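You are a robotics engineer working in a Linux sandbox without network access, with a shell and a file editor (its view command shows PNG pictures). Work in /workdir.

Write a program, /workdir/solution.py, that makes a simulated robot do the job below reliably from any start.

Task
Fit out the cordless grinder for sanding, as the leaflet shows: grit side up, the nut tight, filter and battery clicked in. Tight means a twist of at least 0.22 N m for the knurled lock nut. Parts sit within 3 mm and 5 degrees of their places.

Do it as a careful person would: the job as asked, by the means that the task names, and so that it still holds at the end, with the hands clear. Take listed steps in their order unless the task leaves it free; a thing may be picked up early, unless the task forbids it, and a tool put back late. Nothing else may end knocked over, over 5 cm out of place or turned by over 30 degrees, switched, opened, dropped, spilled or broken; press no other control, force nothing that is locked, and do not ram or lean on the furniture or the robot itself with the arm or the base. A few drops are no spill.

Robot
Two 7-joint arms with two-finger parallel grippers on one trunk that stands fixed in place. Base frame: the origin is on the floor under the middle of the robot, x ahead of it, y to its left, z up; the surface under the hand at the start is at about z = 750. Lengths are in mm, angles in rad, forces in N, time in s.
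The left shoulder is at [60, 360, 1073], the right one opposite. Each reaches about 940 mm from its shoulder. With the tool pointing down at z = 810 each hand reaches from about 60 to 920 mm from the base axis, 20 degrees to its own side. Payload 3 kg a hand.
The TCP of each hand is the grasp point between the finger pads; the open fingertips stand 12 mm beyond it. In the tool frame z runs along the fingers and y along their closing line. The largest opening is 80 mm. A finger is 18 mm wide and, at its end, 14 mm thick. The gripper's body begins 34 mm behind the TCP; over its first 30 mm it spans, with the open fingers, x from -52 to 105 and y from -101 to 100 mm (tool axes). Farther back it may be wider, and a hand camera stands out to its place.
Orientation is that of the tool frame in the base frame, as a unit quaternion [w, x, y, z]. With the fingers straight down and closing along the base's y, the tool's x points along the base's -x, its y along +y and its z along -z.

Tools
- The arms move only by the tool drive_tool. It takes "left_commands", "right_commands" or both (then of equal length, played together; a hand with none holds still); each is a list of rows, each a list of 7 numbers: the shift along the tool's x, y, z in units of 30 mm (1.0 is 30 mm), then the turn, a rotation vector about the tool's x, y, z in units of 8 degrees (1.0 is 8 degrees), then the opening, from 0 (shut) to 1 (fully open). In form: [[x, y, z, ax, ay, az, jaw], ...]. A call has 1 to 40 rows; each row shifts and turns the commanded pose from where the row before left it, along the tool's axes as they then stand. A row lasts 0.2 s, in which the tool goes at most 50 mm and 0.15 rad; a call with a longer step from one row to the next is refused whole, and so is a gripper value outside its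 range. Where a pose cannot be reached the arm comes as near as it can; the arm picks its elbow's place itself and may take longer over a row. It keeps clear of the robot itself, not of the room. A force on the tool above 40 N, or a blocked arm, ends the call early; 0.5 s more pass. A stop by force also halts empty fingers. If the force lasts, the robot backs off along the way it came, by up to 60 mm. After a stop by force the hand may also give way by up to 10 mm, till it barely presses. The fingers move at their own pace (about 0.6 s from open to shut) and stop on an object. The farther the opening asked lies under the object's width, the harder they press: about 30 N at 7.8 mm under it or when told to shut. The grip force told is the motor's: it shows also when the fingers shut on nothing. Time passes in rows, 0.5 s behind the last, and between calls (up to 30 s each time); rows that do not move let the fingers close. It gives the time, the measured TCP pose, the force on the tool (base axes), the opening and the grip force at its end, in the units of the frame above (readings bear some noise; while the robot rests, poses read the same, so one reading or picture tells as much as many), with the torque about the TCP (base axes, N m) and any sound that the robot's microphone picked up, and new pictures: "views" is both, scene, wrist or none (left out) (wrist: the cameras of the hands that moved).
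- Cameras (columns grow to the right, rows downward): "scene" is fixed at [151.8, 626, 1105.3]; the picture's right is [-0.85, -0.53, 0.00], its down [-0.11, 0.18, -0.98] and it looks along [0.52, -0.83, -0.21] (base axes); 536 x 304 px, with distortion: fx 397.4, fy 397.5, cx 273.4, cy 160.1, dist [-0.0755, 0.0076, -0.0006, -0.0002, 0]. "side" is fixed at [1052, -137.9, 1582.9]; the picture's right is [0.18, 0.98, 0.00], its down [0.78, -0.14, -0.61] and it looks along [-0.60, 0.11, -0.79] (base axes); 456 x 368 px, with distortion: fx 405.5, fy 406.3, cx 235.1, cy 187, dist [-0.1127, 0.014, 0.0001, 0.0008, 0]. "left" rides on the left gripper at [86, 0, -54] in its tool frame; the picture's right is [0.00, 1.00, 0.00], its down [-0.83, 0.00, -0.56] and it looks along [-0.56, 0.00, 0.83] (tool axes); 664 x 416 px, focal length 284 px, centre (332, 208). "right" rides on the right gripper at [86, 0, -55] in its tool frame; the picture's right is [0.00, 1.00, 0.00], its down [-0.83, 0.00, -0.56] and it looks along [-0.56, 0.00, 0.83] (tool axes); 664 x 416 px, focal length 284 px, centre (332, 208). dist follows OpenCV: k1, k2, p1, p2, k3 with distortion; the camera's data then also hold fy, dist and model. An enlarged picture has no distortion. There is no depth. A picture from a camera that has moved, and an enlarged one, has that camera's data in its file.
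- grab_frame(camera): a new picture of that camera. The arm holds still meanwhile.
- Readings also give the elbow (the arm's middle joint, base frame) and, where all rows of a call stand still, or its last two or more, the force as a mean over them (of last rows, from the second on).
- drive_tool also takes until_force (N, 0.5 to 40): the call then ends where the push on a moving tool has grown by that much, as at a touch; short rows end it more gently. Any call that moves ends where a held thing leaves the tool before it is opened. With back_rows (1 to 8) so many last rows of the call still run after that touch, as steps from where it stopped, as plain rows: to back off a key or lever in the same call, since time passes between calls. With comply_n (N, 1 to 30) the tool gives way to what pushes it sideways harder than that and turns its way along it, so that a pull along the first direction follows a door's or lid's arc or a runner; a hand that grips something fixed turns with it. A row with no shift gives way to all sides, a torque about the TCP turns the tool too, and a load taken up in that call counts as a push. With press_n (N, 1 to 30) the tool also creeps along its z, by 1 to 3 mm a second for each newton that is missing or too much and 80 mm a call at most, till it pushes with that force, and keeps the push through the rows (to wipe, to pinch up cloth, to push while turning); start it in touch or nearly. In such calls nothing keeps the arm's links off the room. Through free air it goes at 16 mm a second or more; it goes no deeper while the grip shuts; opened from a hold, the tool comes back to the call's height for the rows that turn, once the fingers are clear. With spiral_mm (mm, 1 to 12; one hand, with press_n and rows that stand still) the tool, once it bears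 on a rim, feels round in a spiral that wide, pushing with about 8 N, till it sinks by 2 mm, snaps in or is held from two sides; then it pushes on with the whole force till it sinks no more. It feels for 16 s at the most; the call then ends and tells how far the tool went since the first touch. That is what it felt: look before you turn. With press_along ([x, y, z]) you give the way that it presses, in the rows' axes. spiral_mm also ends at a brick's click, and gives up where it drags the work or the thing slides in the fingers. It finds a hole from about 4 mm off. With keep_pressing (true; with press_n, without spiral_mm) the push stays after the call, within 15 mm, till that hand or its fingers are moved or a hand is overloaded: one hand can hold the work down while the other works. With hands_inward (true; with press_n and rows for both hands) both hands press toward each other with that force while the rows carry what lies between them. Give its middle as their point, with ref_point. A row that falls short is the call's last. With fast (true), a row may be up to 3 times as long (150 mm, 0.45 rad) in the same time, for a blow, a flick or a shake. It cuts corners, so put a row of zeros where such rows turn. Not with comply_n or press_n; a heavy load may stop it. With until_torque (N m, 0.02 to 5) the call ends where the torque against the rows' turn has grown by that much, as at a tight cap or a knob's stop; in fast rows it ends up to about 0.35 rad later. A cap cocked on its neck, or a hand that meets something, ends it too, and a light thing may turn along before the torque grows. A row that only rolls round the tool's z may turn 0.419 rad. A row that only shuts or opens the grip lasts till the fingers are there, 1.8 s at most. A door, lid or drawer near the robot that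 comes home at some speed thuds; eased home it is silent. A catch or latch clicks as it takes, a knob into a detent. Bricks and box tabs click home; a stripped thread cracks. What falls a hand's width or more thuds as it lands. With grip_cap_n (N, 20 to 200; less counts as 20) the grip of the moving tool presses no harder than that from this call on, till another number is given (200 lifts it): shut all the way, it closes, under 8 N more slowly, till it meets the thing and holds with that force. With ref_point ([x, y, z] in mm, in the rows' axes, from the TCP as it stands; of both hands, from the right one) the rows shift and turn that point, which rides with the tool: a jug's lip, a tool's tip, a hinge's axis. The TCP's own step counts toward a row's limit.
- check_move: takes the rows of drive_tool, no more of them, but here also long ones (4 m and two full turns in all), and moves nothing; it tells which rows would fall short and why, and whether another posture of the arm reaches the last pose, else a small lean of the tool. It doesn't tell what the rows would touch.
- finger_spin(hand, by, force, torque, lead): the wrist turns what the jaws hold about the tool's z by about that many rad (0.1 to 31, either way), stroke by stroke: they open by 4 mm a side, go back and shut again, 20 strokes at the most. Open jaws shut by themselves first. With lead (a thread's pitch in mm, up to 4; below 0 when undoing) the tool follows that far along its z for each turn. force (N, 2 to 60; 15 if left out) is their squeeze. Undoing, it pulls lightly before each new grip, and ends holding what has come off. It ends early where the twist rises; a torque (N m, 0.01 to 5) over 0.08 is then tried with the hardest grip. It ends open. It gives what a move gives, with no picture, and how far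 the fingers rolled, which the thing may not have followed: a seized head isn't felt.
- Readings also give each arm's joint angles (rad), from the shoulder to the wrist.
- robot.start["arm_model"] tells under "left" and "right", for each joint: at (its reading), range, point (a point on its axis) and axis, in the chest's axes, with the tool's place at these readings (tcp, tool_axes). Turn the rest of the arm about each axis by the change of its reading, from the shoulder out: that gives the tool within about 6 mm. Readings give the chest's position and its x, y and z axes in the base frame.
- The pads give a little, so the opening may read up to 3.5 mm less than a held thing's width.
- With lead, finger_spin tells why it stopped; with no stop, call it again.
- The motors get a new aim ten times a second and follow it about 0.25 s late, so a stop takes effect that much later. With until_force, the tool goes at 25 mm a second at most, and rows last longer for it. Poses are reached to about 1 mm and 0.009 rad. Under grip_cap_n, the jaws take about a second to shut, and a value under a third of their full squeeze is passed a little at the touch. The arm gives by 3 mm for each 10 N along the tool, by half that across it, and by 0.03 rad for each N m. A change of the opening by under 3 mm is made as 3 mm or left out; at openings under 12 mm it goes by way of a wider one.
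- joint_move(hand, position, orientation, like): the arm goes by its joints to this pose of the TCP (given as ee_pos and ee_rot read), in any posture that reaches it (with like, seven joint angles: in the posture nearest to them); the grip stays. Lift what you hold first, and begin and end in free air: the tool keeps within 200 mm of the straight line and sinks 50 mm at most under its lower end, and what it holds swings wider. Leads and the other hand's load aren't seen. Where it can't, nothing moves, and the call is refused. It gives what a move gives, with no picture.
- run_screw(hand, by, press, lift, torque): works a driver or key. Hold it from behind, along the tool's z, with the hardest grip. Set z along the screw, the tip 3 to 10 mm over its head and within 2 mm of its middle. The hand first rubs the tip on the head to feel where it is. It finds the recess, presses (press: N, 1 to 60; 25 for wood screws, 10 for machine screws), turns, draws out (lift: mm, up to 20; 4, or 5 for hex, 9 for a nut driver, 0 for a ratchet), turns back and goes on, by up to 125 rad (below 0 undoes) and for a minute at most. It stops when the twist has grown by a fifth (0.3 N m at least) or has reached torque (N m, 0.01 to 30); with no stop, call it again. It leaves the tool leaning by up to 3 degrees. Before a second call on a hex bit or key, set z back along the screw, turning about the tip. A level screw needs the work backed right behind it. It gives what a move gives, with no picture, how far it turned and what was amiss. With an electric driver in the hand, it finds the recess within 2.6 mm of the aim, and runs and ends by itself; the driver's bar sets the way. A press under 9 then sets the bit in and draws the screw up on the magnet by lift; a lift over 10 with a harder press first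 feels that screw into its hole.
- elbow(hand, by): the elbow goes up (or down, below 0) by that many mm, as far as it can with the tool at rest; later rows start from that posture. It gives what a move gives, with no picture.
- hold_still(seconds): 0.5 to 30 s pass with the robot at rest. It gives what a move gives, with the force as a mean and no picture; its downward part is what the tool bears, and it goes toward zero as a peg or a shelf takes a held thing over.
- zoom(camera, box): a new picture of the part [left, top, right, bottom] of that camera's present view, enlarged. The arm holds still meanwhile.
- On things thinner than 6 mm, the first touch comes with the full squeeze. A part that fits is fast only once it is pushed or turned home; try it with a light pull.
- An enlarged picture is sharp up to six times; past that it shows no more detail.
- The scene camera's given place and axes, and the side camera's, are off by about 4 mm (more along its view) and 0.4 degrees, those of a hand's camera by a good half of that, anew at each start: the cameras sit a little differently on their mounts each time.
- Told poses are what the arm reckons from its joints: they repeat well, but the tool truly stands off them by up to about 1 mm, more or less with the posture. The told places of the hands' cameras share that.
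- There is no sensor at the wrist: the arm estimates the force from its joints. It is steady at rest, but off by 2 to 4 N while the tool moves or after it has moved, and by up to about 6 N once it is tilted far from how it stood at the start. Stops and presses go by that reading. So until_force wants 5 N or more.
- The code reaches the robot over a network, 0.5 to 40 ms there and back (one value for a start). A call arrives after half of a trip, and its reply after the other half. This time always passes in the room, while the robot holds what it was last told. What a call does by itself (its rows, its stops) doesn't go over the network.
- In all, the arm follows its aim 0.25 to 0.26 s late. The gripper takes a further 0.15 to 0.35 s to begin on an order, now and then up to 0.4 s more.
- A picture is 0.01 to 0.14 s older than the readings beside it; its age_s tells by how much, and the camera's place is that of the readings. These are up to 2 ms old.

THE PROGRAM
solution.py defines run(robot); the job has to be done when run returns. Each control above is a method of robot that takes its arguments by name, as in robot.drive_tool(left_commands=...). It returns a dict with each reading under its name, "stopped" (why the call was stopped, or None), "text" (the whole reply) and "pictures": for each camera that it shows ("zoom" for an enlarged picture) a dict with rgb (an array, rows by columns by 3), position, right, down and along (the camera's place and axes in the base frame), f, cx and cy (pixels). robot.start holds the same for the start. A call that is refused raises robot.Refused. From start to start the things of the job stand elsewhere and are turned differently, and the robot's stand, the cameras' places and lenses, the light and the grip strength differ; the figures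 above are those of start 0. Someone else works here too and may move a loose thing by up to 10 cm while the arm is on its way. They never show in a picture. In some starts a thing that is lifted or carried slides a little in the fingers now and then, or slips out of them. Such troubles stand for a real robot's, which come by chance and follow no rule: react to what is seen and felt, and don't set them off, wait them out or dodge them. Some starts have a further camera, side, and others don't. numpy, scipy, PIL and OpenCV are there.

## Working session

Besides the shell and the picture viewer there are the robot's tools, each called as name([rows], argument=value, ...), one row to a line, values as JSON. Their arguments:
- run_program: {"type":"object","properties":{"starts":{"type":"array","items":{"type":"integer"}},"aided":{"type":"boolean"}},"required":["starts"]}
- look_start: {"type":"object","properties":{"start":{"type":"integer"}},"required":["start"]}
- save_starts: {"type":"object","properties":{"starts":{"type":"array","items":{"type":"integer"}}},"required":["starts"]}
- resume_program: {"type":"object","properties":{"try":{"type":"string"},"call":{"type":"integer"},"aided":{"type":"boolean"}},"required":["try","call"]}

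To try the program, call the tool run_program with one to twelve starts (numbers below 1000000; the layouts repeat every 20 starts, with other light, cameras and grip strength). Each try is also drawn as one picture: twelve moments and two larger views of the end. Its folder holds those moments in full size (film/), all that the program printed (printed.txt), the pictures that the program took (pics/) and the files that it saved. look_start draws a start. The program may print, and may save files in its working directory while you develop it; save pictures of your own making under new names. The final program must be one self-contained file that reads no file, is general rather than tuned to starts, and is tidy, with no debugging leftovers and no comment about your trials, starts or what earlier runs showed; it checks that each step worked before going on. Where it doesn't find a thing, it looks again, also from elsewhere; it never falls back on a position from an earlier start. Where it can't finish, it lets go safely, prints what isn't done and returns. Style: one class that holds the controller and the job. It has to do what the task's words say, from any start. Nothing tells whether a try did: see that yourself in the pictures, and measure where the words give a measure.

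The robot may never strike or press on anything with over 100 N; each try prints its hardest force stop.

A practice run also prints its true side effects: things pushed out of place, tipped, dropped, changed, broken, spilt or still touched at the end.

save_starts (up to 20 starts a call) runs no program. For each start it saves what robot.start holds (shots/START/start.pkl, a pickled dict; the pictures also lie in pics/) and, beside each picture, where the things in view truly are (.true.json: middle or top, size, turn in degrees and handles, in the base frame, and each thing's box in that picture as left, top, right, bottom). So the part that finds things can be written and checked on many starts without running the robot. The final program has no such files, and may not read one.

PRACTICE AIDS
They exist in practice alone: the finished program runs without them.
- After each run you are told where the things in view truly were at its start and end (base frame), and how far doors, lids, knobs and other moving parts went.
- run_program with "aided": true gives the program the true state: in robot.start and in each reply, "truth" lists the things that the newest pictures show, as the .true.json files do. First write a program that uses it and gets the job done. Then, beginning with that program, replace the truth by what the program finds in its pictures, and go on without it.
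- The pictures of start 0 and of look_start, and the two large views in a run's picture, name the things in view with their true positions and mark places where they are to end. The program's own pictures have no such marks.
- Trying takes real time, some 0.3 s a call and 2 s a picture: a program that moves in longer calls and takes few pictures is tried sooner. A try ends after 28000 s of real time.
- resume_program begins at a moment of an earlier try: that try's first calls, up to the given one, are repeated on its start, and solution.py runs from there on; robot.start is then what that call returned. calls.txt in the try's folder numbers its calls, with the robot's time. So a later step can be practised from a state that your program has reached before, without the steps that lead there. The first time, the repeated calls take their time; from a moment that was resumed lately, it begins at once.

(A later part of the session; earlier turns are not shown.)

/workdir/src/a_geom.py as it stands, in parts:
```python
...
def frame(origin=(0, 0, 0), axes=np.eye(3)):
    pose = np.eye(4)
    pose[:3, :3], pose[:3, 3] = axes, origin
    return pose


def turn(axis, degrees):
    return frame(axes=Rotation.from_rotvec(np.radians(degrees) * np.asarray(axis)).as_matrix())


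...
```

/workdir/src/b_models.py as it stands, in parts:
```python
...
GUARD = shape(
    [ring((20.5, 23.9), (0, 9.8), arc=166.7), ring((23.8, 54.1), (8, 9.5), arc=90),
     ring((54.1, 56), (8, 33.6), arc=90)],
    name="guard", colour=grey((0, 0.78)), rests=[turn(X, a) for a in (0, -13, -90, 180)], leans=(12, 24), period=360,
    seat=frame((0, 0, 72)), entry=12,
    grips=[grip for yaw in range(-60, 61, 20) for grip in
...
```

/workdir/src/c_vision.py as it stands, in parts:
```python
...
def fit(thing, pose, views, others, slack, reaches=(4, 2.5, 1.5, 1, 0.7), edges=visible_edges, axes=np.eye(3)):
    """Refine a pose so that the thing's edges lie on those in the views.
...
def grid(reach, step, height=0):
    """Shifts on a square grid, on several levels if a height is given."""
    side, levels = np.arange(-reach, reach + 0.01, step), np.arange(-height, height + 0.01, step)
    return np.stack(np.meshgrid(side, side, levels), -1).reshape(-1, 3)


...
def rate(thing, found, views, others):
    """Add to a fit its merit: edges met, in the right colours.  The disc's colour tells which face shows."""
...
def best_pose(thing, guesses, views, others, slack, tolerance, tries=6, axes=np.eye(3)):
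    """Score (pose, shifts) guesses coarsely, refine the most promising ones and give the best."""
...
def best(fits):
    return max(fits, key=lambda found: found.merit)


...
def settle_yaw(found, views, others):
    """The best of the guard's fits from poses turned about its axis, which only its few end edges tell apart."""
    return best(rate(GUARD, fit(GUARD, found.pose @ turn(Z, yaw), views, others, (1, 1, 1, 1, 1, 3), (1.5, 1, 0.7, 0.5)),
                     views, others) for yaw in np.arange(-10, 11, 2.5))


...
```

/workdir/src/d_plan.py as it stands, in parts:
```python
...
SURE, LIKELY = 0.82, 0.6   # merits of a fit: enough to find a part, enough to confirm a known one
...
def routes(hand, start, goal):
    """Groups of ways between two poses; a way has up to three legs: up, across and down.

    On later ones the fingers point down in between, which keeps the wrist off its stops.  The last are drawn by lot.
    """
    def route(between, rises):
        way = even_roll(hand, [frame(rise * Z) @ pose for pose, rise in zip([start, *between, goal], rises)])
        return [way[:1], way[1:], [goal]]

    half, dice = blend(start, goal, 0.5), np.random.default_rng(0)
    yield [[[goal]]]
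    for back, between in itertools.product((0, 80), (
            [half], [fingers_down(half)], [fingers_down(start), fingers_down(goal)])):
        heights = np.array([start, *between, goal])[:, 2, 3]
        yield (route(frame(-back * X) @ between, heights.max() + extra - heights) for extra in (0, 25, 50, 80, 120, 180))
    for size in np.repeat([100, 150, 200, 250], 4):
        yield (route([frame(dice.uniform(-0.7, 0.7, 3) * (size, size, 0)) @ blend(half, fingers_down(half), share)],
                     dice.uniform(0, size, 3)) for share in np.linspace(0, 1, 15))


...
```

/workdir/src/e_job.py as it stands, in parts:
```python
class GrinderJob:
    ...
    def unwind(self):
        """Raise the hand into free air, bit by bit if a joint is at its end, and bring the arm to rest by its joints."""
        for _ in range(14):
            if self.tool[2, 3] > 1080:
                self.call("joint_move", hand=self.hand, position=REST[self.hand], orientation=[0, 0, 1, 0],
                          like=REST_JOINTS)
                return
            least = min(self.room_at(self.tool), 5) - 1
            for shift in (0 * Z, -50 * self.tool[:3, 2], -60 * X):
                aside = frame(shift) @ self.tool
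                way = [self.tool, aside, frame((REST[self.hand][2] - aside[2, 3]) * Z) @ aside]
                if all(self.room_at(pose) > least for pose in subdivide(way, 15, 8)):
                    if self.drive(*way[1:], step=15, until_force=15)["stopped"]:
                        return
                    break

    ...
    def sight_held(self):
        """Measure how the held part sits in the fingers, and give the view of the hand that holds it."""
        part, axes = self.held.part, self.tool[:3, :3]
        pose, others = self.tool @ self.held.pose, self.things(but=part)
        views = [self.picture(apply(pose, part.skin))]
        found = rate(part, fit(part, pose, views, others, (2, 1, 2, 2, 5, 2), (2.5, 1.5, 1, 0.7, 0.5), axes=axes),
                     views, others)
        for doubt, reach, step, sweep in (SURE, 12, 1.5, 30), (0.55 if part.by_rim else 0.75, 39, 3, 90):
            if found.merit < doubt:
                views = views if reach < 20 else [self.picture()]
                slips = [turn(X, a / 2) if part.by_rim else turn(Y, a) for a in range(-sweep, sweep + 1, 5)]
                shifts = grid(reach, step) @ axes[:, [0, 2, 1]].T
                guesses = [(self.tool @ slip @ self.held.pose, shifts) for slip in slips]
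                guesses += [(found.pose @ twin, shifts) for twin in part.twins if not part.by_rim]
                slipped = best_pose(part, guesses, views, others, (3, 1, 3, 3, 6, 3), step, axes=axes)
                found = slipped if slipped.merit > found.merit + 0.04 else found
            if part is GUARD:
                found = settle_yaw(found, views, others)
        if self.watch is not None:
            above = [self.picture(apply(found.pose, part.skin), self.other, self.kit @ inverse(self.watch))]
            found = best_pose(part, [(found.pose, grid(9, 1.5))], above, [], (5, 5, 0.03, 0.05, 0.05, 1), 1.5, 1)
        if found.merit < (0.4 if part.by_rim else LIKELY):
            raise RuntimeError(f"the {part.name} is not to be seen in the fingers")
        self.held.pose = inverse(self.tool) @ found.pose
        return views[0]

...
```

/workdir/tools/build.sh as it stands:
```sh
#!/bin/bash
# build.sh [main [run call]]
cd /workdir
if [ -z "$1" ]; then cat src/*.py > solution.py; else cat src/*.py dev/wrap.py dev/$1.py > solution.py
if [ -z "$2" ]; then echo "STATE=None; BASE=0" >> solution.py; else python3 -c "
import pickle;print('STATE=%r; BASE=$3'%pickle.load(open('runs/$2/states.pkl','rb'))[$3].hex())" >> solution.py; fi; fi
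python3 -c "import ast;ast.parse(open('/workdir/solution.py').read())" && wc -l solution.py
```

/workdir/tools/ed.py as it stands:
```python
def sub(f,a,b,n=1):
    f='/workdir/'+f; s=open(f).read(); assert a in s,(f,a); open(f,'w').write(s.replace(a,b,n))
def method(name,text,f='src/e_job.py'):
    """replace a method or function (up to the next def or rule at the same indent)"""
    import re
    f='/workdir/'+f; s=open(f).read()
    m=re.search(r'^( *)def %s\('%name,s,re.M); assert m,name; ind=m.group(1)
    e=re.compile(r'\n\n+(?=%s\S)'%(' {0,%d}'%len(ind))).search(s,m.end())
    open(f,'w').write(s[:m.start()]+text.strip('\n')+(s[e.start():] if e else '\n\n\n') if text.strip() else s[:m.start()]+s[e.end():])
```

```bash
cd /workdir && python3 - <<'E'
exec(open('tools/ed.py').read())
sub('src/e_job.py','''            found = best_pose(part, [(found.pose, grid(9, 1.5))], above, [], (5, 5, 0.03, 0.05, 0.05, 1), 1.5, 1)
''','''            near, far = (best_pose(part, [(found.pose, grid(reach, 1.5))], above, [], (5, 5, 0.03, 0.05, 0.05, 1), 1.5, 1)
                         for reach in (9, 24))
            found = far if near.merit < min(LIKELY, far.merit - 0.1) else near
''')
E
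awk 'length>120{print FILENAME": "FNR": "length}' src/*.py; tools/build.sh m_all
```

```text
src/c_vision.py: 245: 121
src/d_plan.py: 118: 121
src/e_job.py: 168: 121
src/e_job.py: 376: 122
1971 solution.py
```

```bash
cd /workdir && python3 - <<'E'
exec(open('tools/ed.py').read())
sub('src/e_job.py','''            near, far = (best_pose(part, [(found.pose, grid(reach, 1.5))], above, [], (5, 5, 0.03, 0.05, 0.05, 1), 1.5, 1)
                         for reach in (9, 24))
''','''            near, far = (best_pose(part, [(found.pose, shifts)], above, [], (5, 5, 0.03, 0.05, 0.05, 1), 1.5, 1)
                         for shifts in (grid(9, 1.5), grid(24, 1.5)))
''')
sub('src/e_job.py','''Raise the hand into free air, bit by bit if a joint is at its end, and bring the arm to rest by its joints.''','''Raise the hand into free air, bit by bit if a joint is at its end; then go to rest by the joints.''')
sub('src/c_vision.py','''    return best(rate(GUARD, fit(GUARD, found.pose @ turn(Z, yaw), views, others, (1, 1, 1, 1, 1, 3), (1.5, 1, 0.7, 0.5)),
                     views, others) for yaw in np.arange(-10, 11, 2.5))
''','''    fits = (fit(GUARD, found.pose @ turn(Z, yaw), views, others, (1, 1, 1, 1, 1, 3), (1.5, 1, 0.7, 0.5))
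            for yaw in np.arange(-10, 11, 2.5))
    return best(rate(GUARD, other, views, others) for other in fits)
''')
sub('src/d_plan.py','''        heights = np.array([start, *between, goal])[:, 2, 3]
        yield (route(frame(-back * X) @ between, heights.max() + extra - heights) for extra in (0, 25, 50, 80, 120, 180))
''','''        heights = np.array([start, *between, goal])[:, 2, 3]
        yield (route(frame(-back * X) @ between, heights.max() + more - heights) for more in (0, 25, 50, 80, 120, 180))
''')
E
awk 'length>120{print FILENAME": "FNR": "length}' src/*.py; tools/build.sh m_all
```

```text
1972 solution.py
```

run_program(starts=[51,53,54,55,56,59,81,68,69,77])

```text
start 51: the program ran to its end; ended at 766 s after 429 calls; force stops 0; side effects: none; picture: runs/047_start51/film.png
truly, at the start (base frame, mm): disc guard middle [710.0, 197.0, 785.0], turned -90.0 degrees; brass inner flange middle [552.0, -294.0, 772.0], turned 109.0 degrees; rubber backing pad middle [715.0, 50.0, 803.0], turned -90.0 degrees; red fibre disc middle [715.0, -85.0, 805.0], turned -90.0 degrees; knurled lock nut middle [610.0, -250.0, 774.0], turned -90.0 degrees; orange dust filter middle [710.0, -235.0, 793.0], turned -90.0 degrees; battery pack middle [692.0, 294.0, 785.0], turned 90.0 degrees; cordless grinder middle [604.0, -21.0, 833.0], turned -90.0 degrees; grinder leaflet middle [866.0, -35.0, 901.0], turned -90.0 degrees; grinder kit board middle [720.0, -35.0, 785.0], turned -90.0 degrees; laminate chip middle [720.0, -350.0, 751.0], turned 50.0 degrees; used sanding disc middle [535.0, 455.0, 851.0], turned -90.0 degrees; grinder pad middle [535.0, 455.0, 844.0], turned to 0.0 degrees (shut 0.0, open 360.0); glue spreader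 middle [575.0, 605.0, 1021.0], turned -65.0 degrees; flat file middle [605.0, 375.0, 752.0], turned 3.0 degrees; angle grinder middle [656.0, 455.0, 786.0], turned 180.0 degrees
truly, at the end (base frame, mm): disc guard middle [606.0, -113.0, 857.0], turned -91.0 degrees; brass inner flange middle [605.0, -131.0, 856.0], turned 113.0 degrees; rubber backing pad middle [605.0, -131.0, 868.0], turned 0.0 degrees; red fibre disc middle [604.0, -131.0, 876.0], turned 9.0 degrees; knurled lock nut middle [605.0, -131.0, 882.0], turned 105.0 degrees; orange dust filter middle [605.0, 19.0, 831.0], turned -90.0 degrees; battery pack middle [605.0, 95.0, 822.0], turned -90.0 degrees; glue spreader middle [575.0, 605.0, 1021.0], turned -65.0 degrees; used sanding disc middle [535.0, 455.0, 851.0], turned -90.0 degrees; grinder pad middle [535.0, 455.0, 844.0], turned to 0.0 degrees (shut 0.0, open 360.0); cut-off glue bottle middle [575.0, 605.0, 885.0], turned -90.0 degrees; angle grinder middle [656.0, 455.0, 786.0], turned 180.0 degrees
truly, parts that move: grinder pad turns from 0 (shut) to 360 (open) degrees: 0 at the start, 0 to 0 on the way, 0 at the end
Fitting the lock nut: stopped in row 1 (right hand): the force on the tool changed by as much as was asked; the commanded pose now lies on the row's line, as far along as the tool got.
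The grinder is fitted out.

start 53: the program ran to its end; ended at 756 s after 432 calls; force stops 1, the hardest at 40 N; side effects: none; picture: runs/047_start53/film.png
truly, at the start (base frame, mm): disc guard middle [710.0, 247.0, 785.0], turned -90.0 degrees; brass inner flange middle [438.0, -175.0, 754.0], turned 7.0 degrees; rubber backing pad middle [715.0, 100.0, 803.0], turned -90.0 degrees; red fibre disc middle [715.0, -35.0, 805.0], turned -90.0 degrees; knurled lock nut middle [620.0, -162.0, 774.0], turned -69.0 degrees; orange dust filter middle [710.0, -185.0, 792.0], turned -90.0 degrees; battery pack middle [565.0, 247.0, 806.0], turned -90.0 degrees; used sanding disc middle [535.0, 505.0, 851.0], turned -90.0 degrees; grinder pad middle [535.0, 505.0, 844.0], turned to 0.0 degrees (shut 0.0, open 360.0); cordless grinder middle [604.0, 29.0, 833.0], turned -90.0 degrees; glue spreader middle [575.0, 655.0, 1021.0], turned -65.0 degrees; flat file middle [605.0, 425.0, 752.0], turned 3.0 degrees; laminate chip middle [720.0, -300.0, 751.0], turned 50.0 degrees; grinder leaflet middle [866.0, 15.0, 901.0], turned -90.0 degrees; angle grinder middle [656.0, 505.0, 786.0], turned 180.0 degrees; grinder kit board middle [720.0, 15.0, 785.0], turned -90.0 degrees
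truly, at the end (base frame, mm): disc guard middle [605.0, -62.0, 857.0], turned -90.0 degrees; brass inner flange middle [606.0, -81.0, 856.0], turned 3.0 degrees; rubber backing pad middle [605.0, -81.0, 868.0], turned 3.0 degrees; red fibre disc middle [604.0, -81.0, 876.0], turned 39.0 degrees; knurled lock nut middle [605.0, -81.0, 882.0], turned -65.0 degrees; orange dust filter middle [605.0, 69.0, 831.0], turned -90.0 degrees; battery pack middle [605.0, 145.0, 822.0], turned -90.0 degrees; glue spreader middle [575.0, 655.0, 1021.0], turned -65.0 degrees; used sanding disc middle [535.0, 505.0, 851.0], turned -90.0 degrees; grinder pad middle [535.0, 505.0, 844.0], turned to 0.0 degrees (shut 0.0, open 360.0); cut-off glue bottle middle [575.0, 655.0, 885.0], turned -90.0 degrees
truly, parts that move: grinder pad turns from 0 (shut) to 360 (open) degrees: 0 at the start, 0 to 0 on the way, 0 at the end
Fitting the lock nut: the lock nut slipped out of the fingers.
Fitting the lock nut: the lock nut slipped out of the fingers.
Fitting the lock nut: the right hand fell short by 3 mm.
The grinder is fitted out.

start 54: the program ran to its end; ended at 673 s after 380 calls; force stops 0; side effects: none; picture: runs/047_start54/film.png
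truly, at the start (base frame, mm): disc guard middle [672.0, 233.0, 785.0], turned 148.0 degrees; brass inner flange middle [489.0, -238.0, 772.0], turned 59.0 degrees; rubber backing pad middle [715.0, 50.0, 803.0], turned -90.0 degrees; red fibre disc middle [715.0, -85.0, 805.0], turned -90.0 degrees; knurled lock nut middle [633.0, -200.0, 774.0], turned 155.0 degrees; orange dust filter middle [710.0, -235.0, 792.0], turned -90.0 degrees; battery pack middle [565.0, 197.0, 806.0], turned -90.0 degrees; used sanding disc middle [535.0, 455.0, 851.0], turned -90.0 degrees; grinder pad middle [535.0, 455.0, 844.0], turned to 0.0 degrees (shut 0.0, open 360.0); glue spreader middle [575.0, 605.0, 1021.0], turned -65.0 degrees; cordless grinder middle [604.0, -21.0, 833.0], turned -90.0 degrees; angle grinder middle [656.0, 455.0, 786.0], turned 180.0 degrees; flat file middle [605.0, 375.0, 752.0], turned 3.0 degrees; cut-off glue bottle middle [575.0, 605.0, 885.0], turned -90.0 degrees; laminate chip middle [390.0, -315.0, 751.0], turned -30.0 degrees; laminate chip middle [475.0, 535.0, 751.0], turned -65.0 degrees
truly, at the end (base frame, mm): disc guard middle [605.0, -111.0, 857.0], turned -90.0 degrees; brass inner flange middle [606.0, -130.0, 856.0], turned 60.0 degrees; rubber backing pad middle [605.0, -130.0, 868.0], turned 2.0 degrees; red fibre disc middle [604.0, -130.0, 876.0], turned 11.0 degrees; knurled lock nut middle [605.0, -130.0, 882.0], turned 148.0 degrees; orange dust filter middle [605.0, 20.0, 831.0], turned -90.0 degrees; battery pack middle [605.0, 96.0, 822.0], turned -90.0 degrees; glue spreader middle [575.0, 605.0, 1021.0], turned -65.0 degrees; used sanding disc middle [535.0, 455.0, 851.0], turned -90.0 degrees; grinder pad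 middle [535.0, 455.0, 844.0], turned to 0.0 degrees (shut 0.0, open 360.0); cut-off glue bottle middle [575.0, 605.0, 885.0], turned -90.0 degrees; angle grinder middle [656.0, 455.0, 786.0], turned 180.0 degrees
truly, parts that move: grinder pad turns from 0 (shut) to 360 (open) degrees: 0 at the start, 0 to 0 on the way, 0 at the end
The grinder is fitted out.

start 55: the program ran to its end; ended at 754 s after 421 calls; force stops 0; side effects: none; picture: runs/047_start55/film.png
truly, at the start (base frame, mm): disc guard middle [662.0, 292.0, 774.0], turned -92.0 degrees; brass inner flange middle [493.0, -62.0, 754.0], turned -47.0 degrees; rubber backing pad middle [765.0, 50.0, 803.0], turned -90.0 degrees; red fibre disc middle [765.0, -85.0, 805.0], turned -90.0 degrees; knurled lock nut middle [660.0, -250.0, 774.0], turned -90.0 degrees; orange dust filter middle [760.0, -235.0, 793.0], turned -90.0 degrees; battery pack middle [654.0, 188.0, 792.0], turned -159.0 degrees; used sanding disc middle [585.0, 455.0, 851.0], turned -90.0 degrees; grinder pad middle [585.0, 455.0, 844.0], turned to 0.0 degrees (shut 0.0, open 360.0); glue spreader middle [625.0, 605.0, 1021.0], turned -65.0 degrees; cordless grinder middle [654.0, -21.0, 833.0], turned -90.0 degrees; flat file middle [655.0, 375.0, 752.0], turned 3.0 degrees; angle grinder middle [706.0, 455.0, 786.0], turned 180.0 degrees; cut-off glue bottle middle [625.0, 605.0, 885.0], turned -90.0 degrees; laminate chip middle [440.0, -315.0, 751.0], turned -30.0 degrees; laminate chip middle [525.0, 535.0, 751.0], turned -65.0 degrees
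truly, at the end (base frame, mm): disc guard middle [656.0, -113.0, 857.0], turned -92.0 degrees; brass inner flange middle [655.0, -131.0, 856.0], turned -54.0 degrees; rubber backing pad middle [655.0, -131.0, 868.0], turned 10.0 degrees; red fibre disc middle [654.0, -131.0, 876.0], turned 6.0 degrees; knurled lock nut middle [655.0, -131.0, 882.0], turned 158.0 degrees; orange dust filter middle [655.0, 19.0, 831.0], turned -90.0 degrees; battery pack middle [655.0, 95.0, 822.0], turned -90.0 degrees; glue spreader middle [625.0, 605.0, 1021.0], turned -65.0 degrees; used sanding disc middle [585.0, 455.0, 851.0], turned -90.0 degrees; grinder pad middle [585.0, 455.0, 844.0], turned to 0.0 degrees (shut 0.0, open 360.0); cut-off glue bottle middle [625.0, 605.0, 885.0], turned -90.0 degrees
truly, parts that move: grinder pad turns from 0 (shut) to 360 (open) degrees: 0 at the start, 0 to 0 on the way, 0 at the end; spindle lock button slides from 0 (shut) to 4 (open) mm: -0 at the start, -0 to -0 on the way, -0 at the end
Fitting the lock nut: the lock nut slipped out of the fingers.
Fitting the lock nut: the right hand fell short by 4 mm.
The grinder is fitted out.

start 56: the program ran to its end; ended at 856 s after 463 calls; force stops 0; side effects: sg pad was dropped, not set down; sg nut was dropped, not set down; picture: runs/047_start56/film.png
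truly, at the start (base frame, mm): disc guard middle [723.0, 222.0, 785.0], turned -156.0 degrees; brass inner flange middle [568.0, -171.0, 772.0], turned -61.0 degrees; rubber backing pad middle [765.0, 50.0, 803.0], turned -90.0 degrees; red fibre disc middle [765.0, -85.0, 805.0], turned -90.0 degrees; knurled lock nut middle [641.0, -216.0, 774.0], turned 93.0 degrees; orange dust filter middle [760.0, -235.0, 792.0], turned -90.0 degrees; battery pack middle [615.0, 197.0, 806.0], turned -90.0 degrees; used sanding disc middle [585.0, 455.0, 851.0], turned -90.0 degrees; grinder pad middle [585.0, 455.0, 844.0], turned to 0.0 degrees (shut 0.0, open 360.0); cordless grinder middle [654.0, -21.0, 833.0], turned -90.0 degrees; flat file middle [655.0, 375.0, 752.0], turned 3.0 degrees; angle grinder middle [706.0, 455.0, 786.0], turned 180.0 degrees; laminate chip middle [440.0, -315.0, 751.0], turned -30.0 degrees; glue spreader middle [625.0, 605.0, 1021.0], turned -65.0 degrees; grinder kit board middle [770.0, -35.0, 785.0], turned -90.0 degrees; laminate chip middle [770.0, -350.0, 751.0], turned 50.0 degrees
truly, at the end (base frame, mm): disc guard middle [655.0, -112.0, 857.0], turned -91.0 degrees; brass inner flange middle [655.0, -130.0, 856.0], turned -41.0 degrees; rubber backing pad middle [656.0, -130.0, 868.0], turned -170.0 degrees; red fibre disc middle [654.0, -131.0, 876.0], turned 11.0 degrees; knurled lock nut middle [655.0, -130.0, 882.0], turned -37.0 degrees; orange dust filter middle [655.0, 20.0, 831.0], turned -90.0 degrees; battery pack middle [656.0, 95.0, 822.0], turned -90.0 degrees; glue spreader middle [625.0, 605.0, 1021.0], turned -65.0 degrees; used sanding disc middle [585.0, 455.0, 851.0], turned -90.0 degrees; grinder pad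 middle [585.0, 455.0, 844.0], turned to 0.0 degrees (shut 0.0, open 360.0); cut-off glue bottle middle [625.0, 605.0, 885.0], turned -90.0 degrees
truly, parts that move: grinder pad turns from 0 (shut) to 360 (open) degrees: 0 at the start, 0 to 0 on the way, 0 at the end
Fitting the flange: the flange slipped out of the fingers.
Fitting the backing pad: the backing pad slipped out of the fingers.
Fitting the lock nut: the lock nut slipped out of the fingers.
Fitting the battery: the battery slipped out of the fingers.
The grinder is fitted out.

start 59: the program ran to its end; ended at 688 s after 376 calls; force stops 0; side effects: none; picture: runs/047_start59/film.png
truly, at the start (base frame, mm): disc guard middle [710.0, 247.0, 785.0], turned -90.0 degrees; brass inner flange middle [504.0, -223.0, 772.0], turned -132.0 degrees; rubber backing pad middle [715.0, 100.0, 803.0], turned -90.0 degrees; red fibre disc middle [715.0, -35.0, 805.0], turned -90.0 degrees; knurled lock nut middle [585.0, -166.0, 774.0], turned 29.0 degrees; orange dust filter middle [710.0, -185.0, 792.0], turned -90.0 degrees; battery pack middle [581.0, 284.0, 792.0], turned 10.0 degrees; cordless grinder middle [604.0, 29.0, 833.0], turned -90.0 degrees; grinder leaflet middle [866.0, 15.0, 901.0], turned -90.0 degrees; used sanding disc middle [535.0, 505.0, 851.0], turned -90.0 degrees; grinder pad middle [535.0, 505.0, 844.0], turned to 0.0 degrees (shut 0.0, open 360.0); glue spreader middle [575.0, 655.0, 1021.0], turned -65.0 degrees; grinder kit board middle [720.0, 15.0, 785.0], turned -90.0 degrees; flat file middle [605.0, 425.0, 752.0], turned 3.0 degrees; angle grinder middle [656.0, 505.0, 786.0], turned 180.0 degrees; laminate chip middle [720.0, -300.0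, 751.0], turned 50.0 degrees
truly, at the end (base frame, mm): disc guard middle [604.0, -62.0, 857.0], turned -89.0 degrees; brass inner flange middle [605.0, -81.0, 856.0], turned -132.0 degrees; rubber backing pad middle [605.0, -80.0, 868.0], turned 2.0 degrees; red fibre disc middle [604.0, -81.0, 876.0], turned 39.0 degrees; knurled lock nut middle [604.0, -81.0, 882.0], turned 24.0 degrees; orange dust filter middle [605.0, 69.0, 831.0], turned -90.0 degrees; battery pack middle [605.0, 145.0, 822.0], turned -90.0 degrees; glue spreader middle [575.0, 655.0, 1021.0], turned -65.0 degrees; used sanding disc middle [535.0, 505.0, 851.0], turned -90.0 degrees; grinder pad middle [535.0, 505.0, 844.0], turned to 0.0 degrees (shut 0.0, open 360.0); cut-off glue bottle middle [575.0, 655.0, 885.0], turned -90.0 degrees
truly, parts that move: grinder pad turns from 0 (shut) to 360 (open) degrees: 0 at the start, 0 to 0 on the way, 0 at the end; grinder switch slides from 0 (shut) to 11 (open) mm: 0 at the start, 0 to 0 on the way, 0 at the end
The grinder is fitted out.

start 81: the program ran to its end; ended at 769 s after 415 calls; force stops 0; side effects: none; picture: runs/047_start81/film.png
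truly, at the start (base frame, mm): disc guard middle [688.0, 264.0, 770.0], turned 152.0 degrees; brass inner flange middle [449.0, -310.0, 754.0], turned 130.0 degrees; rubber backing pad middle [715.0, 0.0, 803.0], turned -90.0 degrees; red fibre disc middle [715.0, -135.0, 805.0], turned -90.0 degrees; knurled lock nut middle [692.0, -223.0, 774.0], turned 76.0 degrees; orange dust filter middle [710.0, -285.0, 793.0], turned -90.0 degrees; battery pack middle [572.0, 237.0, 787.0], turned 90.0 degrees; used sanding disc middle [535.0, 405.0, 851.0], turned -90.0 degrees; glue spreader middle [575.0, 555.0, 1021.0], turned -65.0 degrees; grinder pad middle [535.0, 405.0, 844.0], turned to 0.0 degrees (shut 0.0, open 360.0); cordless grinder middle [604.0, -71.0, 833.0], turned -90.0 degrees; grinder leaflet middle [866.0, -85.0, 901.0], turned -90.0 degrees; cut-off glue bottle middle [575.0, 555.0, 885.0], turned -90.0 degrees; angle grinder middle [656.0, 405.0, 786.0], turned -180.0 degrees; flat file middle [605.0, 325.0, 752.0], turned 3.0 degrees; grinder kit board middle [720.0, -85.0, 785.0], turned -90.0 degrees
truly, at the end (base frame, mm): disc guard middle [605.0, -162.0, 857.0], turned -90.0 degrees; brass inner flange middle [606.0, -180.0, 856.0], turned 128.0 degrees; rubber backing pad middle [606.0, -180.0, 868.0], turned 1.0 degrees; red fibre disc middle [604.0, -180.0, 876.0], turned 12.0 degrees; knurled lock nut middle [605.0, -180.0, 882.0], turned 71.0 degrees; orange dust filter middle [605.0, -30.0, 831.0], turned -90.0 degrees; battery pack middle [606.0, 45.0, 822.0], turned -90.0 degrees; glue spreader middle [575.0, 555.0, 1021.0], turned -65.0 degrees; used sanding disc middle [535.0, 405.0, 851.0], turned -90.0 degrees; grinder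 pad middle [535.0, 405.0, 844.0], turned to 0.0 degrees (shut 0.0, open 360.0); cut-off glue bottle middle [575.0, 555.0, 885.0], turned -90.0 degrees; angle grinder middle [656.0, 405.0, 786.0], turned -180.0 degrees; laminate chip middle [390.0, -365.0, 751.0], turned -30.0 degrees
truly, parts that move: grinder pad turns from 0 (shut) to 360 (open) degrees: 0 at the start, 0 to 0 on the way, 0 at the end; spindle lock button slides from 0 (shut) to 4 (open) mm: -0 at the start, -0 to -0 on the way, -0 at the end
Fitting the lock nut: stopped in row 2 (right hand): the force on the tool changed by as much as was asked; the commanded pose now lies on the row's line, as far along as the tool got.
The grinder is fitted out.

start 68: the program ran to its end; ended at 757 s after 425 calls; force stops 0; side effects: none; picture: runs/047_start68/film.png
truly, at the start (base frame, mm): disc guard middle [710.0, 297.0, 785.0], turned -90.0 degrees; brass inner flange middle [441.0, 147.0, 754.0], turned -28.0 degrees; rubber backing pad middle [715.0, 150.0, 803.0], turned -90.0 degrees; red fibre disc middle [715.0, 15.0, 805.0], turned -90.0 degrees; knurled lock nut middle [571.0, -99.0, 774.0], turned -23.0 degrees; orange dust filter middle [710.0, -135.0, 793.0], turned -90.0 degrees; battery pack middle [652.0, 405.0, 783.0], turned 60.0 degrees; used sanding disc middle [535.0, 555.0, 851.0], turned -90.0 degrees; cordless grinder middle [604.0, 79.0, 833.0], turned -90.0 degrees; grinder pad middle [535.0, 555.0, 844.0], turned to 0.0 degrees (shut 0.0, open 360.0); laminate chip middle [720.0, -250.0, 751.0], turned 50.0 degrees; grinder kit board middle [720.0, 65.0, 785.0], turned -90.0 degrees; grinder leaflet middle [866.0, 65.0, 901.0], turned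 -90.0 degrees; flat file middle [605.0, 475.0, 752.0], turned 3.0 degrees; glue spreader middle [575.0, 705.0, 1021.0], turned -65.0 degrees; laminate chip middle [390.0, -215.0, 751.0], turned -30.0 degrees
truly, at the end (base frame, mm): disc guard middle [605.0, -12.0, 857.0], turned -91.0 degrees; brass inner flange middle [605.0, -29.0, 856.0], turned -38.0 degrees; rubber backing pad middle [605.0, -29.0, 868.0], turned 2.0 degrees; red fibre disc middle [604.0, -30.0, 876.0], turned 40.0 degrees; knurled lock nut middle [605.0, -29.0, 882.0], turned -32.0 degrees; orange dust filter middle [605.0, 121.0, 831.0], turned -90.0 degrees; battery pack middle [605.0, 196.0, 822.0], turned -90.0 degrees; used sanding disc middle [535.0, 555.0, 851.0], turned -90.0 degrees; grinder pad middle [535.0, 555.0, 844.0], turned to 0.0 degrees (shut 0.0, open 360.0)
truly, parts that move: grinder pad turns from 0 (shut) to 360 (open) degrees: 0 at the start, 0 to 0 on the way, 0 at the end
The grinder is fitted out.

start 69: the program ran to its end; ended at 379 s after 280 calls; force stops 0; side effects: none; picture: runs/047_start69/film.png
truly, at the start (base frame, mm): disc guard middle [663.0, 296.0, 785.0], turned -180.0 degrees; brass inner flange middle [443.0, -10.0, 754.0], turned 172.0 degrees; rubber backing pad middle [715.0, 100.0, 803.0], turned -90.0 degrees; red fibre disc middle [715.0, -35.0, 805.0], turned -90.0 degrees; knurled lock nut middle [636.0, -158.0, 774.0], turned 147.0 degrees; orange dust filter middle [710.0, -185.0, 792.0], turned -90.0 degrees; battery pack middle [565.0, 269.0, 792.0], turned -141.0 degrees; cordless grinder middle [604.0, 29.0, 833.0], turned -90.0 degrees; used sanding disc middle [535.0, 505.0, 851.0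], turned -90.0 degrees; grinder pad middle [535.0, 505.0, 844.0], turned to 0.0 degrees (shut 0.0, open 360.0); flat file middle [605.0, 425.0, 752.0], turned 3.0 degrees; glue spreader middle [575.0, 655.0, 1021.0], turned -65.0 degrees; grinder kit board middle [720.0, 15.0, 785.0], turned -90.0 degrees; angle grinder middle [656.0, 505.0, 786.0], turned 180.0 degrees; laminate chip middle [390.0, -265.0, 751.0], turned -30.0 degrees; laminate chip middle [720.0, -300.0, 751.0], turned 50.0 degrees
truly, at the end (base frame, mm): disc guard middle [605.0, -61.0, 857.0], turned -90.0 degrees; brass inner flange middle [605.0, -79.0, 856.0], turned 171.0 degrees; rubber backing pad middle [605.0, -79.0, 868.0], turned 2.0 degrees; red fibre disc middle [715.0, -35.0, 805.0], turned -90.0 degrees; knurled lock nut middle [636.0, -158.0, 774.0], turned 147.0 degrees; orange dust filter middle [710.0, -185.0, 793.0], turned -90.0 degrees; battery pack middle [565.0, 269.0, 792.0], turned -141.0 degrees; glue spreader middle [575.0, 655.0, 1021.0], turned -65.0 degrees; used sanding disc middle [535.0, 505.0, 851.0], turned -90.0 degrees; grinder pad middle [535.0, 505.0, 844.0], turned to 0.0 degrees (shut 0.0, open 360.0); cut-off glue bottle middle [575.0, 655.0, 885.0], turned -90.0 degrees
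truly, parts that move: grinder pad turns from 0 (shut) to 360 (open) degrees: 0 at the start, 0 to 0 on the way, 0 at the end
Fitting the fibre disc: the measures of the fibre disc do not agree.
Fitting the fibre disc: the measures of the fibre disc do not agree.
Fitting the fibre disc: the measures of the fibre disc do not agree.
Fitting the fibre disc: the measures of the fibre disc do not agree.
Fitting the fibre disc: there is no room for the left hand.
Fitting the fibre disc: there is no room for the left hand.
Fitting the fibre disc: there is no room for the left hand.
Fitting the fibre disc: there is no room for the left hand.
Trouble: the fibre disc could not be fitted.
Not in place: fibre disc, lock nut, filter, battery.

start 77: the program ran to its end; ended at 852 s after 477 calls; force stops 0; side effects: none; picture: runs/047_start77/film.png
truly, at the start (base frame, mm): disc guard middle [710.0, 147.0, 785.0], turned -90.0 degrees; brass inner flange middle [437.0, -192.0, 754.0], turned 162.0 degrees; rubber backing pad middle [715.0, 0.0, 803.0], turned -90.0 degrees; red fibre disc middle [715.0, -135.0, 805.0], turned -90.0 degrees; knurled lock nut middle [628.0, -280.0, 774.0], turned 169.0 degrees; orange dust filter middle [710.0, -285.0, 793.0], turned -90.0 degrees; battery pack middle [618.0, 250.0, 782.0], turned 82.0 degrees; cordless grinder middle [604.0, -71.0, 833.0], turned -90.0 degrees; used sanding disc middle [535.0, 405.0, 851.0], turned -90.0 degrees; grinder pad middle [535.0, 405.0, 844.0], turned to 0.0 degrees (shut 0.0, open 360.0); glue spreader middle [575.0, 555.0, 1021.0], turned -65.0 degrees; grinder kit board middle [720.0, -85.0, 785.0], turned -90.0 degrees; grinder leaflet middle [866.0, -85.0, 901.0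], turned -90.0 degrees; flat file middle [605.0, 325.0, 752.0], turned 3.0 degrees; angle grinder middle [656.0, 405.0, 786.0], turned 180.0 degrees; laminate chip middle [720.0, -400.0, 751.0], turned 50.0 degrees
truly, at the end (base frame, mm): disc guard middle [605.0, -162.0, 857.0], turned -89.0 degrees; brass inner flange middle [606.0, -180.0, 856.0], turned 164.0 degrees; rubber backing pad middle [605.0, -179.0, 868.0], turned -1.0 degrees; red fibre disc middle [604.0, -181.0, 876.0], turned 9.0 degrees; knurled lock nut middle [605.0, -180.0, 882.0], turned 75.0 degrees; orange dust filter middle [605.0, -30.0, 831.0], turned -90.0 degrees; battery pack middle [605.0, 45.0, 822.0], turned -90.0 degrees; glue spreader middle [575.0, 555.0, 1021.0], turned -65.0 degrees; used sanding disc middle [535.0, 405.0, 851.0], turned -90.0 degrees; grinder pad middle [535.0, 405.0, 844.0], turned to 0.0 degrees (shut 0.0, open 360.0); cut-off glue bottle middle [575.0, 555.0, 885.0], turned -90.0 degrees; laminate chip middle [475.0, 485.0, 751.0], turned -65.0 degrees; angle grinder middle [656.0, 405.0, 786.0], turned 180.0 degrees; laminate chip middle [390.0, -365.0, 751.0], turned -30.0 degrees
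truly, parts that move: grinder pad turns from 0 (shut) to 360 (open) degrees: 0 at the start, 0 to 0 on the way, 0 at the end; spindle lock button slides from 0 (shut) to 4 (open) mm: -0 at the start, -0 to -0 on the way, -0 at the end
Fitting the backing pad: the backing pad is not to be seen in the fingers.
Fitting the lock nut: the lock nut slipped out of the fingers.
Fitting the battery: the battery slipped out of the fingers.
The grinder is fitted out.
```

```bash
cd /workdir; cat tools/lg.sh; grep -n "install fibre" runs/047_start69/log.txt; W=230 tools/lg.sh 047_start69 | awk '/install fibre/{f=1} f' | head -70
```

```text
#!/bin/bash
# lg.sh run [from-pattern]
sed -e 's/\([^] ]\)  */\1 /g; s/\[ /[/g; s/ \]/]/g; s/ -> $//; s/\]  */] /g' /workdir/runs/$1/log.txt | cut -c1-${W:-210}
146:[138]  install fibre disc  !! the fibre disc could not be fitted
[138] install fibre disc !! the fibre disc could not be fitted
[138] is_fitted fibre disc -> False
[138] lay_on fibre disc !! the measures of the fibre disc do not agree
[138] fetch fibre disc !! the measures of the fibre disc do not agree
[138] approach fibre disc !! the measures of the fibre disc do not agree
[138] plan_rim fibre disc -> {left <[8.5 31.9 7.5] [-22.5 -170.7 39.4]> d13 w37 r180 <[0. 0. 107.] [0. 0. 25.]>}
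[138] travel <[729.8 17.5 852.6] [-25. -170.2 39.4]> -> 4 calls room 25 j [0.4 0.9 -0.1 1.3 0.6 1. -0.3] (7s)
[140] * left [-70.5 -33. 158.9] F [1.3 3.3 3.6] o 80.0 
[142] sight_kit -> moved [-1.01 -0.2 0.52] kit <[604. -80.7 769.4] [-0.1 -0. 0.]> s0.75 n121
[143] sight fibre disc -> True <[110.1 45.2 33.3] [-0. 0.2 -8.1]> m0.95 n171
[144] plan_rim fibre disc -> {left <[7.5 28.2 7.6] [-22.7 -172.5 33.5]> d13 w44 r180 <[0. 0. 107.] [0. 0. 25.]>} (5s)
[144] travel <[732.3 6.9 852.] [-34.4 -168.9 33.]> -> 2 calls room 24 j [0.5 1. -0.1 1.2 0.5 1.1 -0.3]
[146] sight_kit -> moved [-0.23 -0.06 0.17] kit <[603.8 -80.8 769.5] [0. -0. 0.1]> s0.66 n139
[147] sight fibre disc -> True <[110.8 44.5 33.9] [0.4 0.2 -8.]> m0.92 n171
[148] plan_rim fibre disc -> {left <[7.5 28.2 7.6] [-22.7 -172.5 33.5]> d13 w44 r180 <[0. 0. 107.] [0. 0. 25.]>} (5s)
[148] travel <[732.7 5.9 853.] [-34.1 -169. 32.3]> -> 2 calls room 25 j [0.5 1. -0.1 1.2 0.5 1.1 -0.2]
[150] sight_kit -> moved [0.42 0.51 -0.28] kit <[604.4 -80.4 769.2] [0. -0. 0.2]> s0.69 n134
[151] sight fibre disc -> True <[110.4 44.6 34.1] [0.4 0.3 -7.9]> m0.94 n170
[152] plan_rim fibre disc -> {left <[7.5 28.2 7.6] [-22.7 -172.5 33.5]> d13 w44 r180 <[0. 0. 107.] [0. 0. 25.]>} (5s)
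[152] travel <[732.6 6.5 852.9] [-33.9 -169. 32.2]> -> 2 calls room 25 j [0.5 0.9 -0.1 1.2 0.5 1.1 -0.3]
[154] sight_kit -> moved [-0.01 0.12 -1.17] kit <[604. -79.7 768.] [0.1 -0. -0.1]> s0.75 n116
[155] sight fibre disc -> True <[110.5 44.5 36.1] [0.3 0.2 -11.3]> m0.93 n186
[156] recover
[156] find fibre disc -> (6s)
[156] survey [110.5 44.48 36.07] -> (6s)
[156] look_at [60. 44.48 0.] -> view (5s)
[156] travel <[400. 390. 1150.] [0. 180. 0.]> -> 2 calls room 25 j [0.3 -0.7 -0.3 2.5 -0.2 1.3 0.1]
[158] travel <[641.2 -35.3 1006.9] [-0. -161. -0.]> -> 2 calls room 25 j [0.4 0.6 0.1 1.3 0.1 1.5 0.5]
[160] sight_kit -> moved [1.34 0.64 0.37] kit <[605.3 -79.2 768.4] [0.1 0. 0.1]> s0.89 n586
[161] sight fibre disc -> True <[109.3 45.1 35.9] [-0. 0.2 -13.5]> m0.95 n159
[162] sight filter -> True <[105. -106.7 -2.3] [0.1 0.3 -0.]> m0.94 n219
[163] is_fitted fibre disc -> False
[163] lay_on fibre disc !! the measures of the fibre disc do not agree
[163] fetch fibre disc !! the measures of the fibre disc do not agree
[163] approach fibre disc !! the measures of the fibre disc do not agree
[163] plan_rim fibre disc -> {left <[8.5 31.9 7.5] [-22.5 -170.7 39.4]> d13 w37 r180 <[0. 0. 107.] [0. 0. 25.]>} (7s)
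[163] travel <[400. -550. 1150.] [0. 180. 0.]> -> 2 calls room 25 j [-0. -0.6 -0.4 2.4 -0.2 1.3 -0.3]
[165] travel <[739.9 12.2 852.2] [-41.5 -164.1 37.8]> -> 2 calls room 9 j [0.4 1. -0.1 1.1 0.6 1.2 -0.4]
[167] sight_kit -> moved [0.26 -0.75 0.23] kit <[605.5 -79.8 768.6] [-0. -0. -0.1]> s0.73 n112
[168] sight fibre disc -> True <[109. 45.2 34.5] [-0. 0.2 -20.1]> m0.96 n183
[169] plan_rim fibre disc -> {left <[7.5 28.2 7.6] [-22.7 -172.5 33.5]> d13 w44 r180 <[0. 0. 107.] [0. 0. 25.]>} (5s)
[169] travel <[741.1 2.9 852.4] [-51.4 -162.4 31.7]> -> 2 calls room 5 j [0.5 1.1 -0.1 1. 0.5 1.2 -0.4]
[171] sight_kit -> moved [-1.09 -1.16 -0.7] kit <[604.3 -80.7 767.8] [0.1 -0. -0.2]> s0.70 n111
[172] sight fibre disc -> True <[110. 44.3 35.6] [0.3 0.3 -20.2]> m0.95 n182
[173] plan_rim fibre disc -> {left <[8.5 31.9 7.5] [-22.5 -170.7 39.4]> d13 w37 r180 <[0. 0. 107.] [0. 0. 25.]>}
[173] travel <[745. 6. 851.6] [-50.8 -160.1 36.4]> -> 3 calls room -3 j [0.4 1.1 -0.1 0.9 0.5 1.3 -0.4]
[176] * left [140. 86.9 83.1] F [-1.2 2.1 7.2] o 80.0 
[176] sight_kit -> moved [-0.18 0.69 -0.53] kit <[604.1 -80. 767.2] [0.1 -0. -0.2]> s0.76 n109
[177] sight fibre disc -> True <[110.3 44.5 35.8] [0.4 0.2 -20.1]> m0.93 n188
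[178] plan_rim fibre disc -> {left <[8.5 31.9 7.5] [-22.5 -170.7 39.4]> d13 w37 r180 <[0. 0. 107.] [0. 0. 25.]>}
[178] travel <[745.1 6.8 851.4] [-50.8 -160.2 36.3]> -> 2 calls room -3 j [0.4 1.1 -0.1 0.9 0.5 1.3 -0.4] (7s)
[180] * left [140.7 87. 84.] F [-2.7 -0.1 6.1] o 80.0 
[180] sight_kit -> moved [-0.04 0.14 0.04] kit <[604. -79.8 767.4] [0. -0. -0.2]> s0.80 n109
[181] sight fibre disc -> True <[110.4 44.6 35.9] [0.5 0.2 -20.1]> m0.93 n188
[182] recover -> (4s)
[182] back_off -> (4s)
[185] find fibre disc -> (6s)
[185] survey [110.39 44.61 35.85] -> (6s)
[185] look_at [60. 44.61 0.] -> view (4s)
[185] travel <[400. 390. 1150.] [0. 180. 0.]> -> 2 calls room 25 j [0.3 -0.7 -0.3 2.5 -0.2 1.3 0.1]
[187] travel <[641.2 -35.4 1006.3] [-0. -161. -0.]> -> 2 calls room 25 j [0.4 0.6 0.1 1.3 0.1 1.5 0.5]
[189] sight_kit -> moved [1.57 0.07 1.07] kit <[605.5 -79.8 768.5] [0.1 0.1 0.]> s0.88 n590
[190] sight fibre disc -> True <[109.4 45.4 35.7] [0.1 0.4 -17.8]> m0.95 n156
[191] sight filter -> True <[104.6 -106.2 -2.3] [0. 0.2 0.]> m0.93 n232
[192] is_fitted fibre disc -> False
[192] lay_on fibre disc !! the measures of the fibre disc do not agree
[192] fetch fibre disc !! the measures of the fibre disc do not agree
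[192] approach fibre disc !! the measures of the fibre disc do not agree
[192] plan_rim fibre disc -> {left <[7.5 28.2 7.6] [-22.7 -172.5 33.5]> d13 w44 r180 <[0. 0. 107.] [0. 0. 25.]>}
[192] travel <[400. -550. 1150.] [0. 180. 0.]> -> 2 calls room 25 j [-0. -0.6 -0.4 2.4 -0.2 1.3 -0.3]
```

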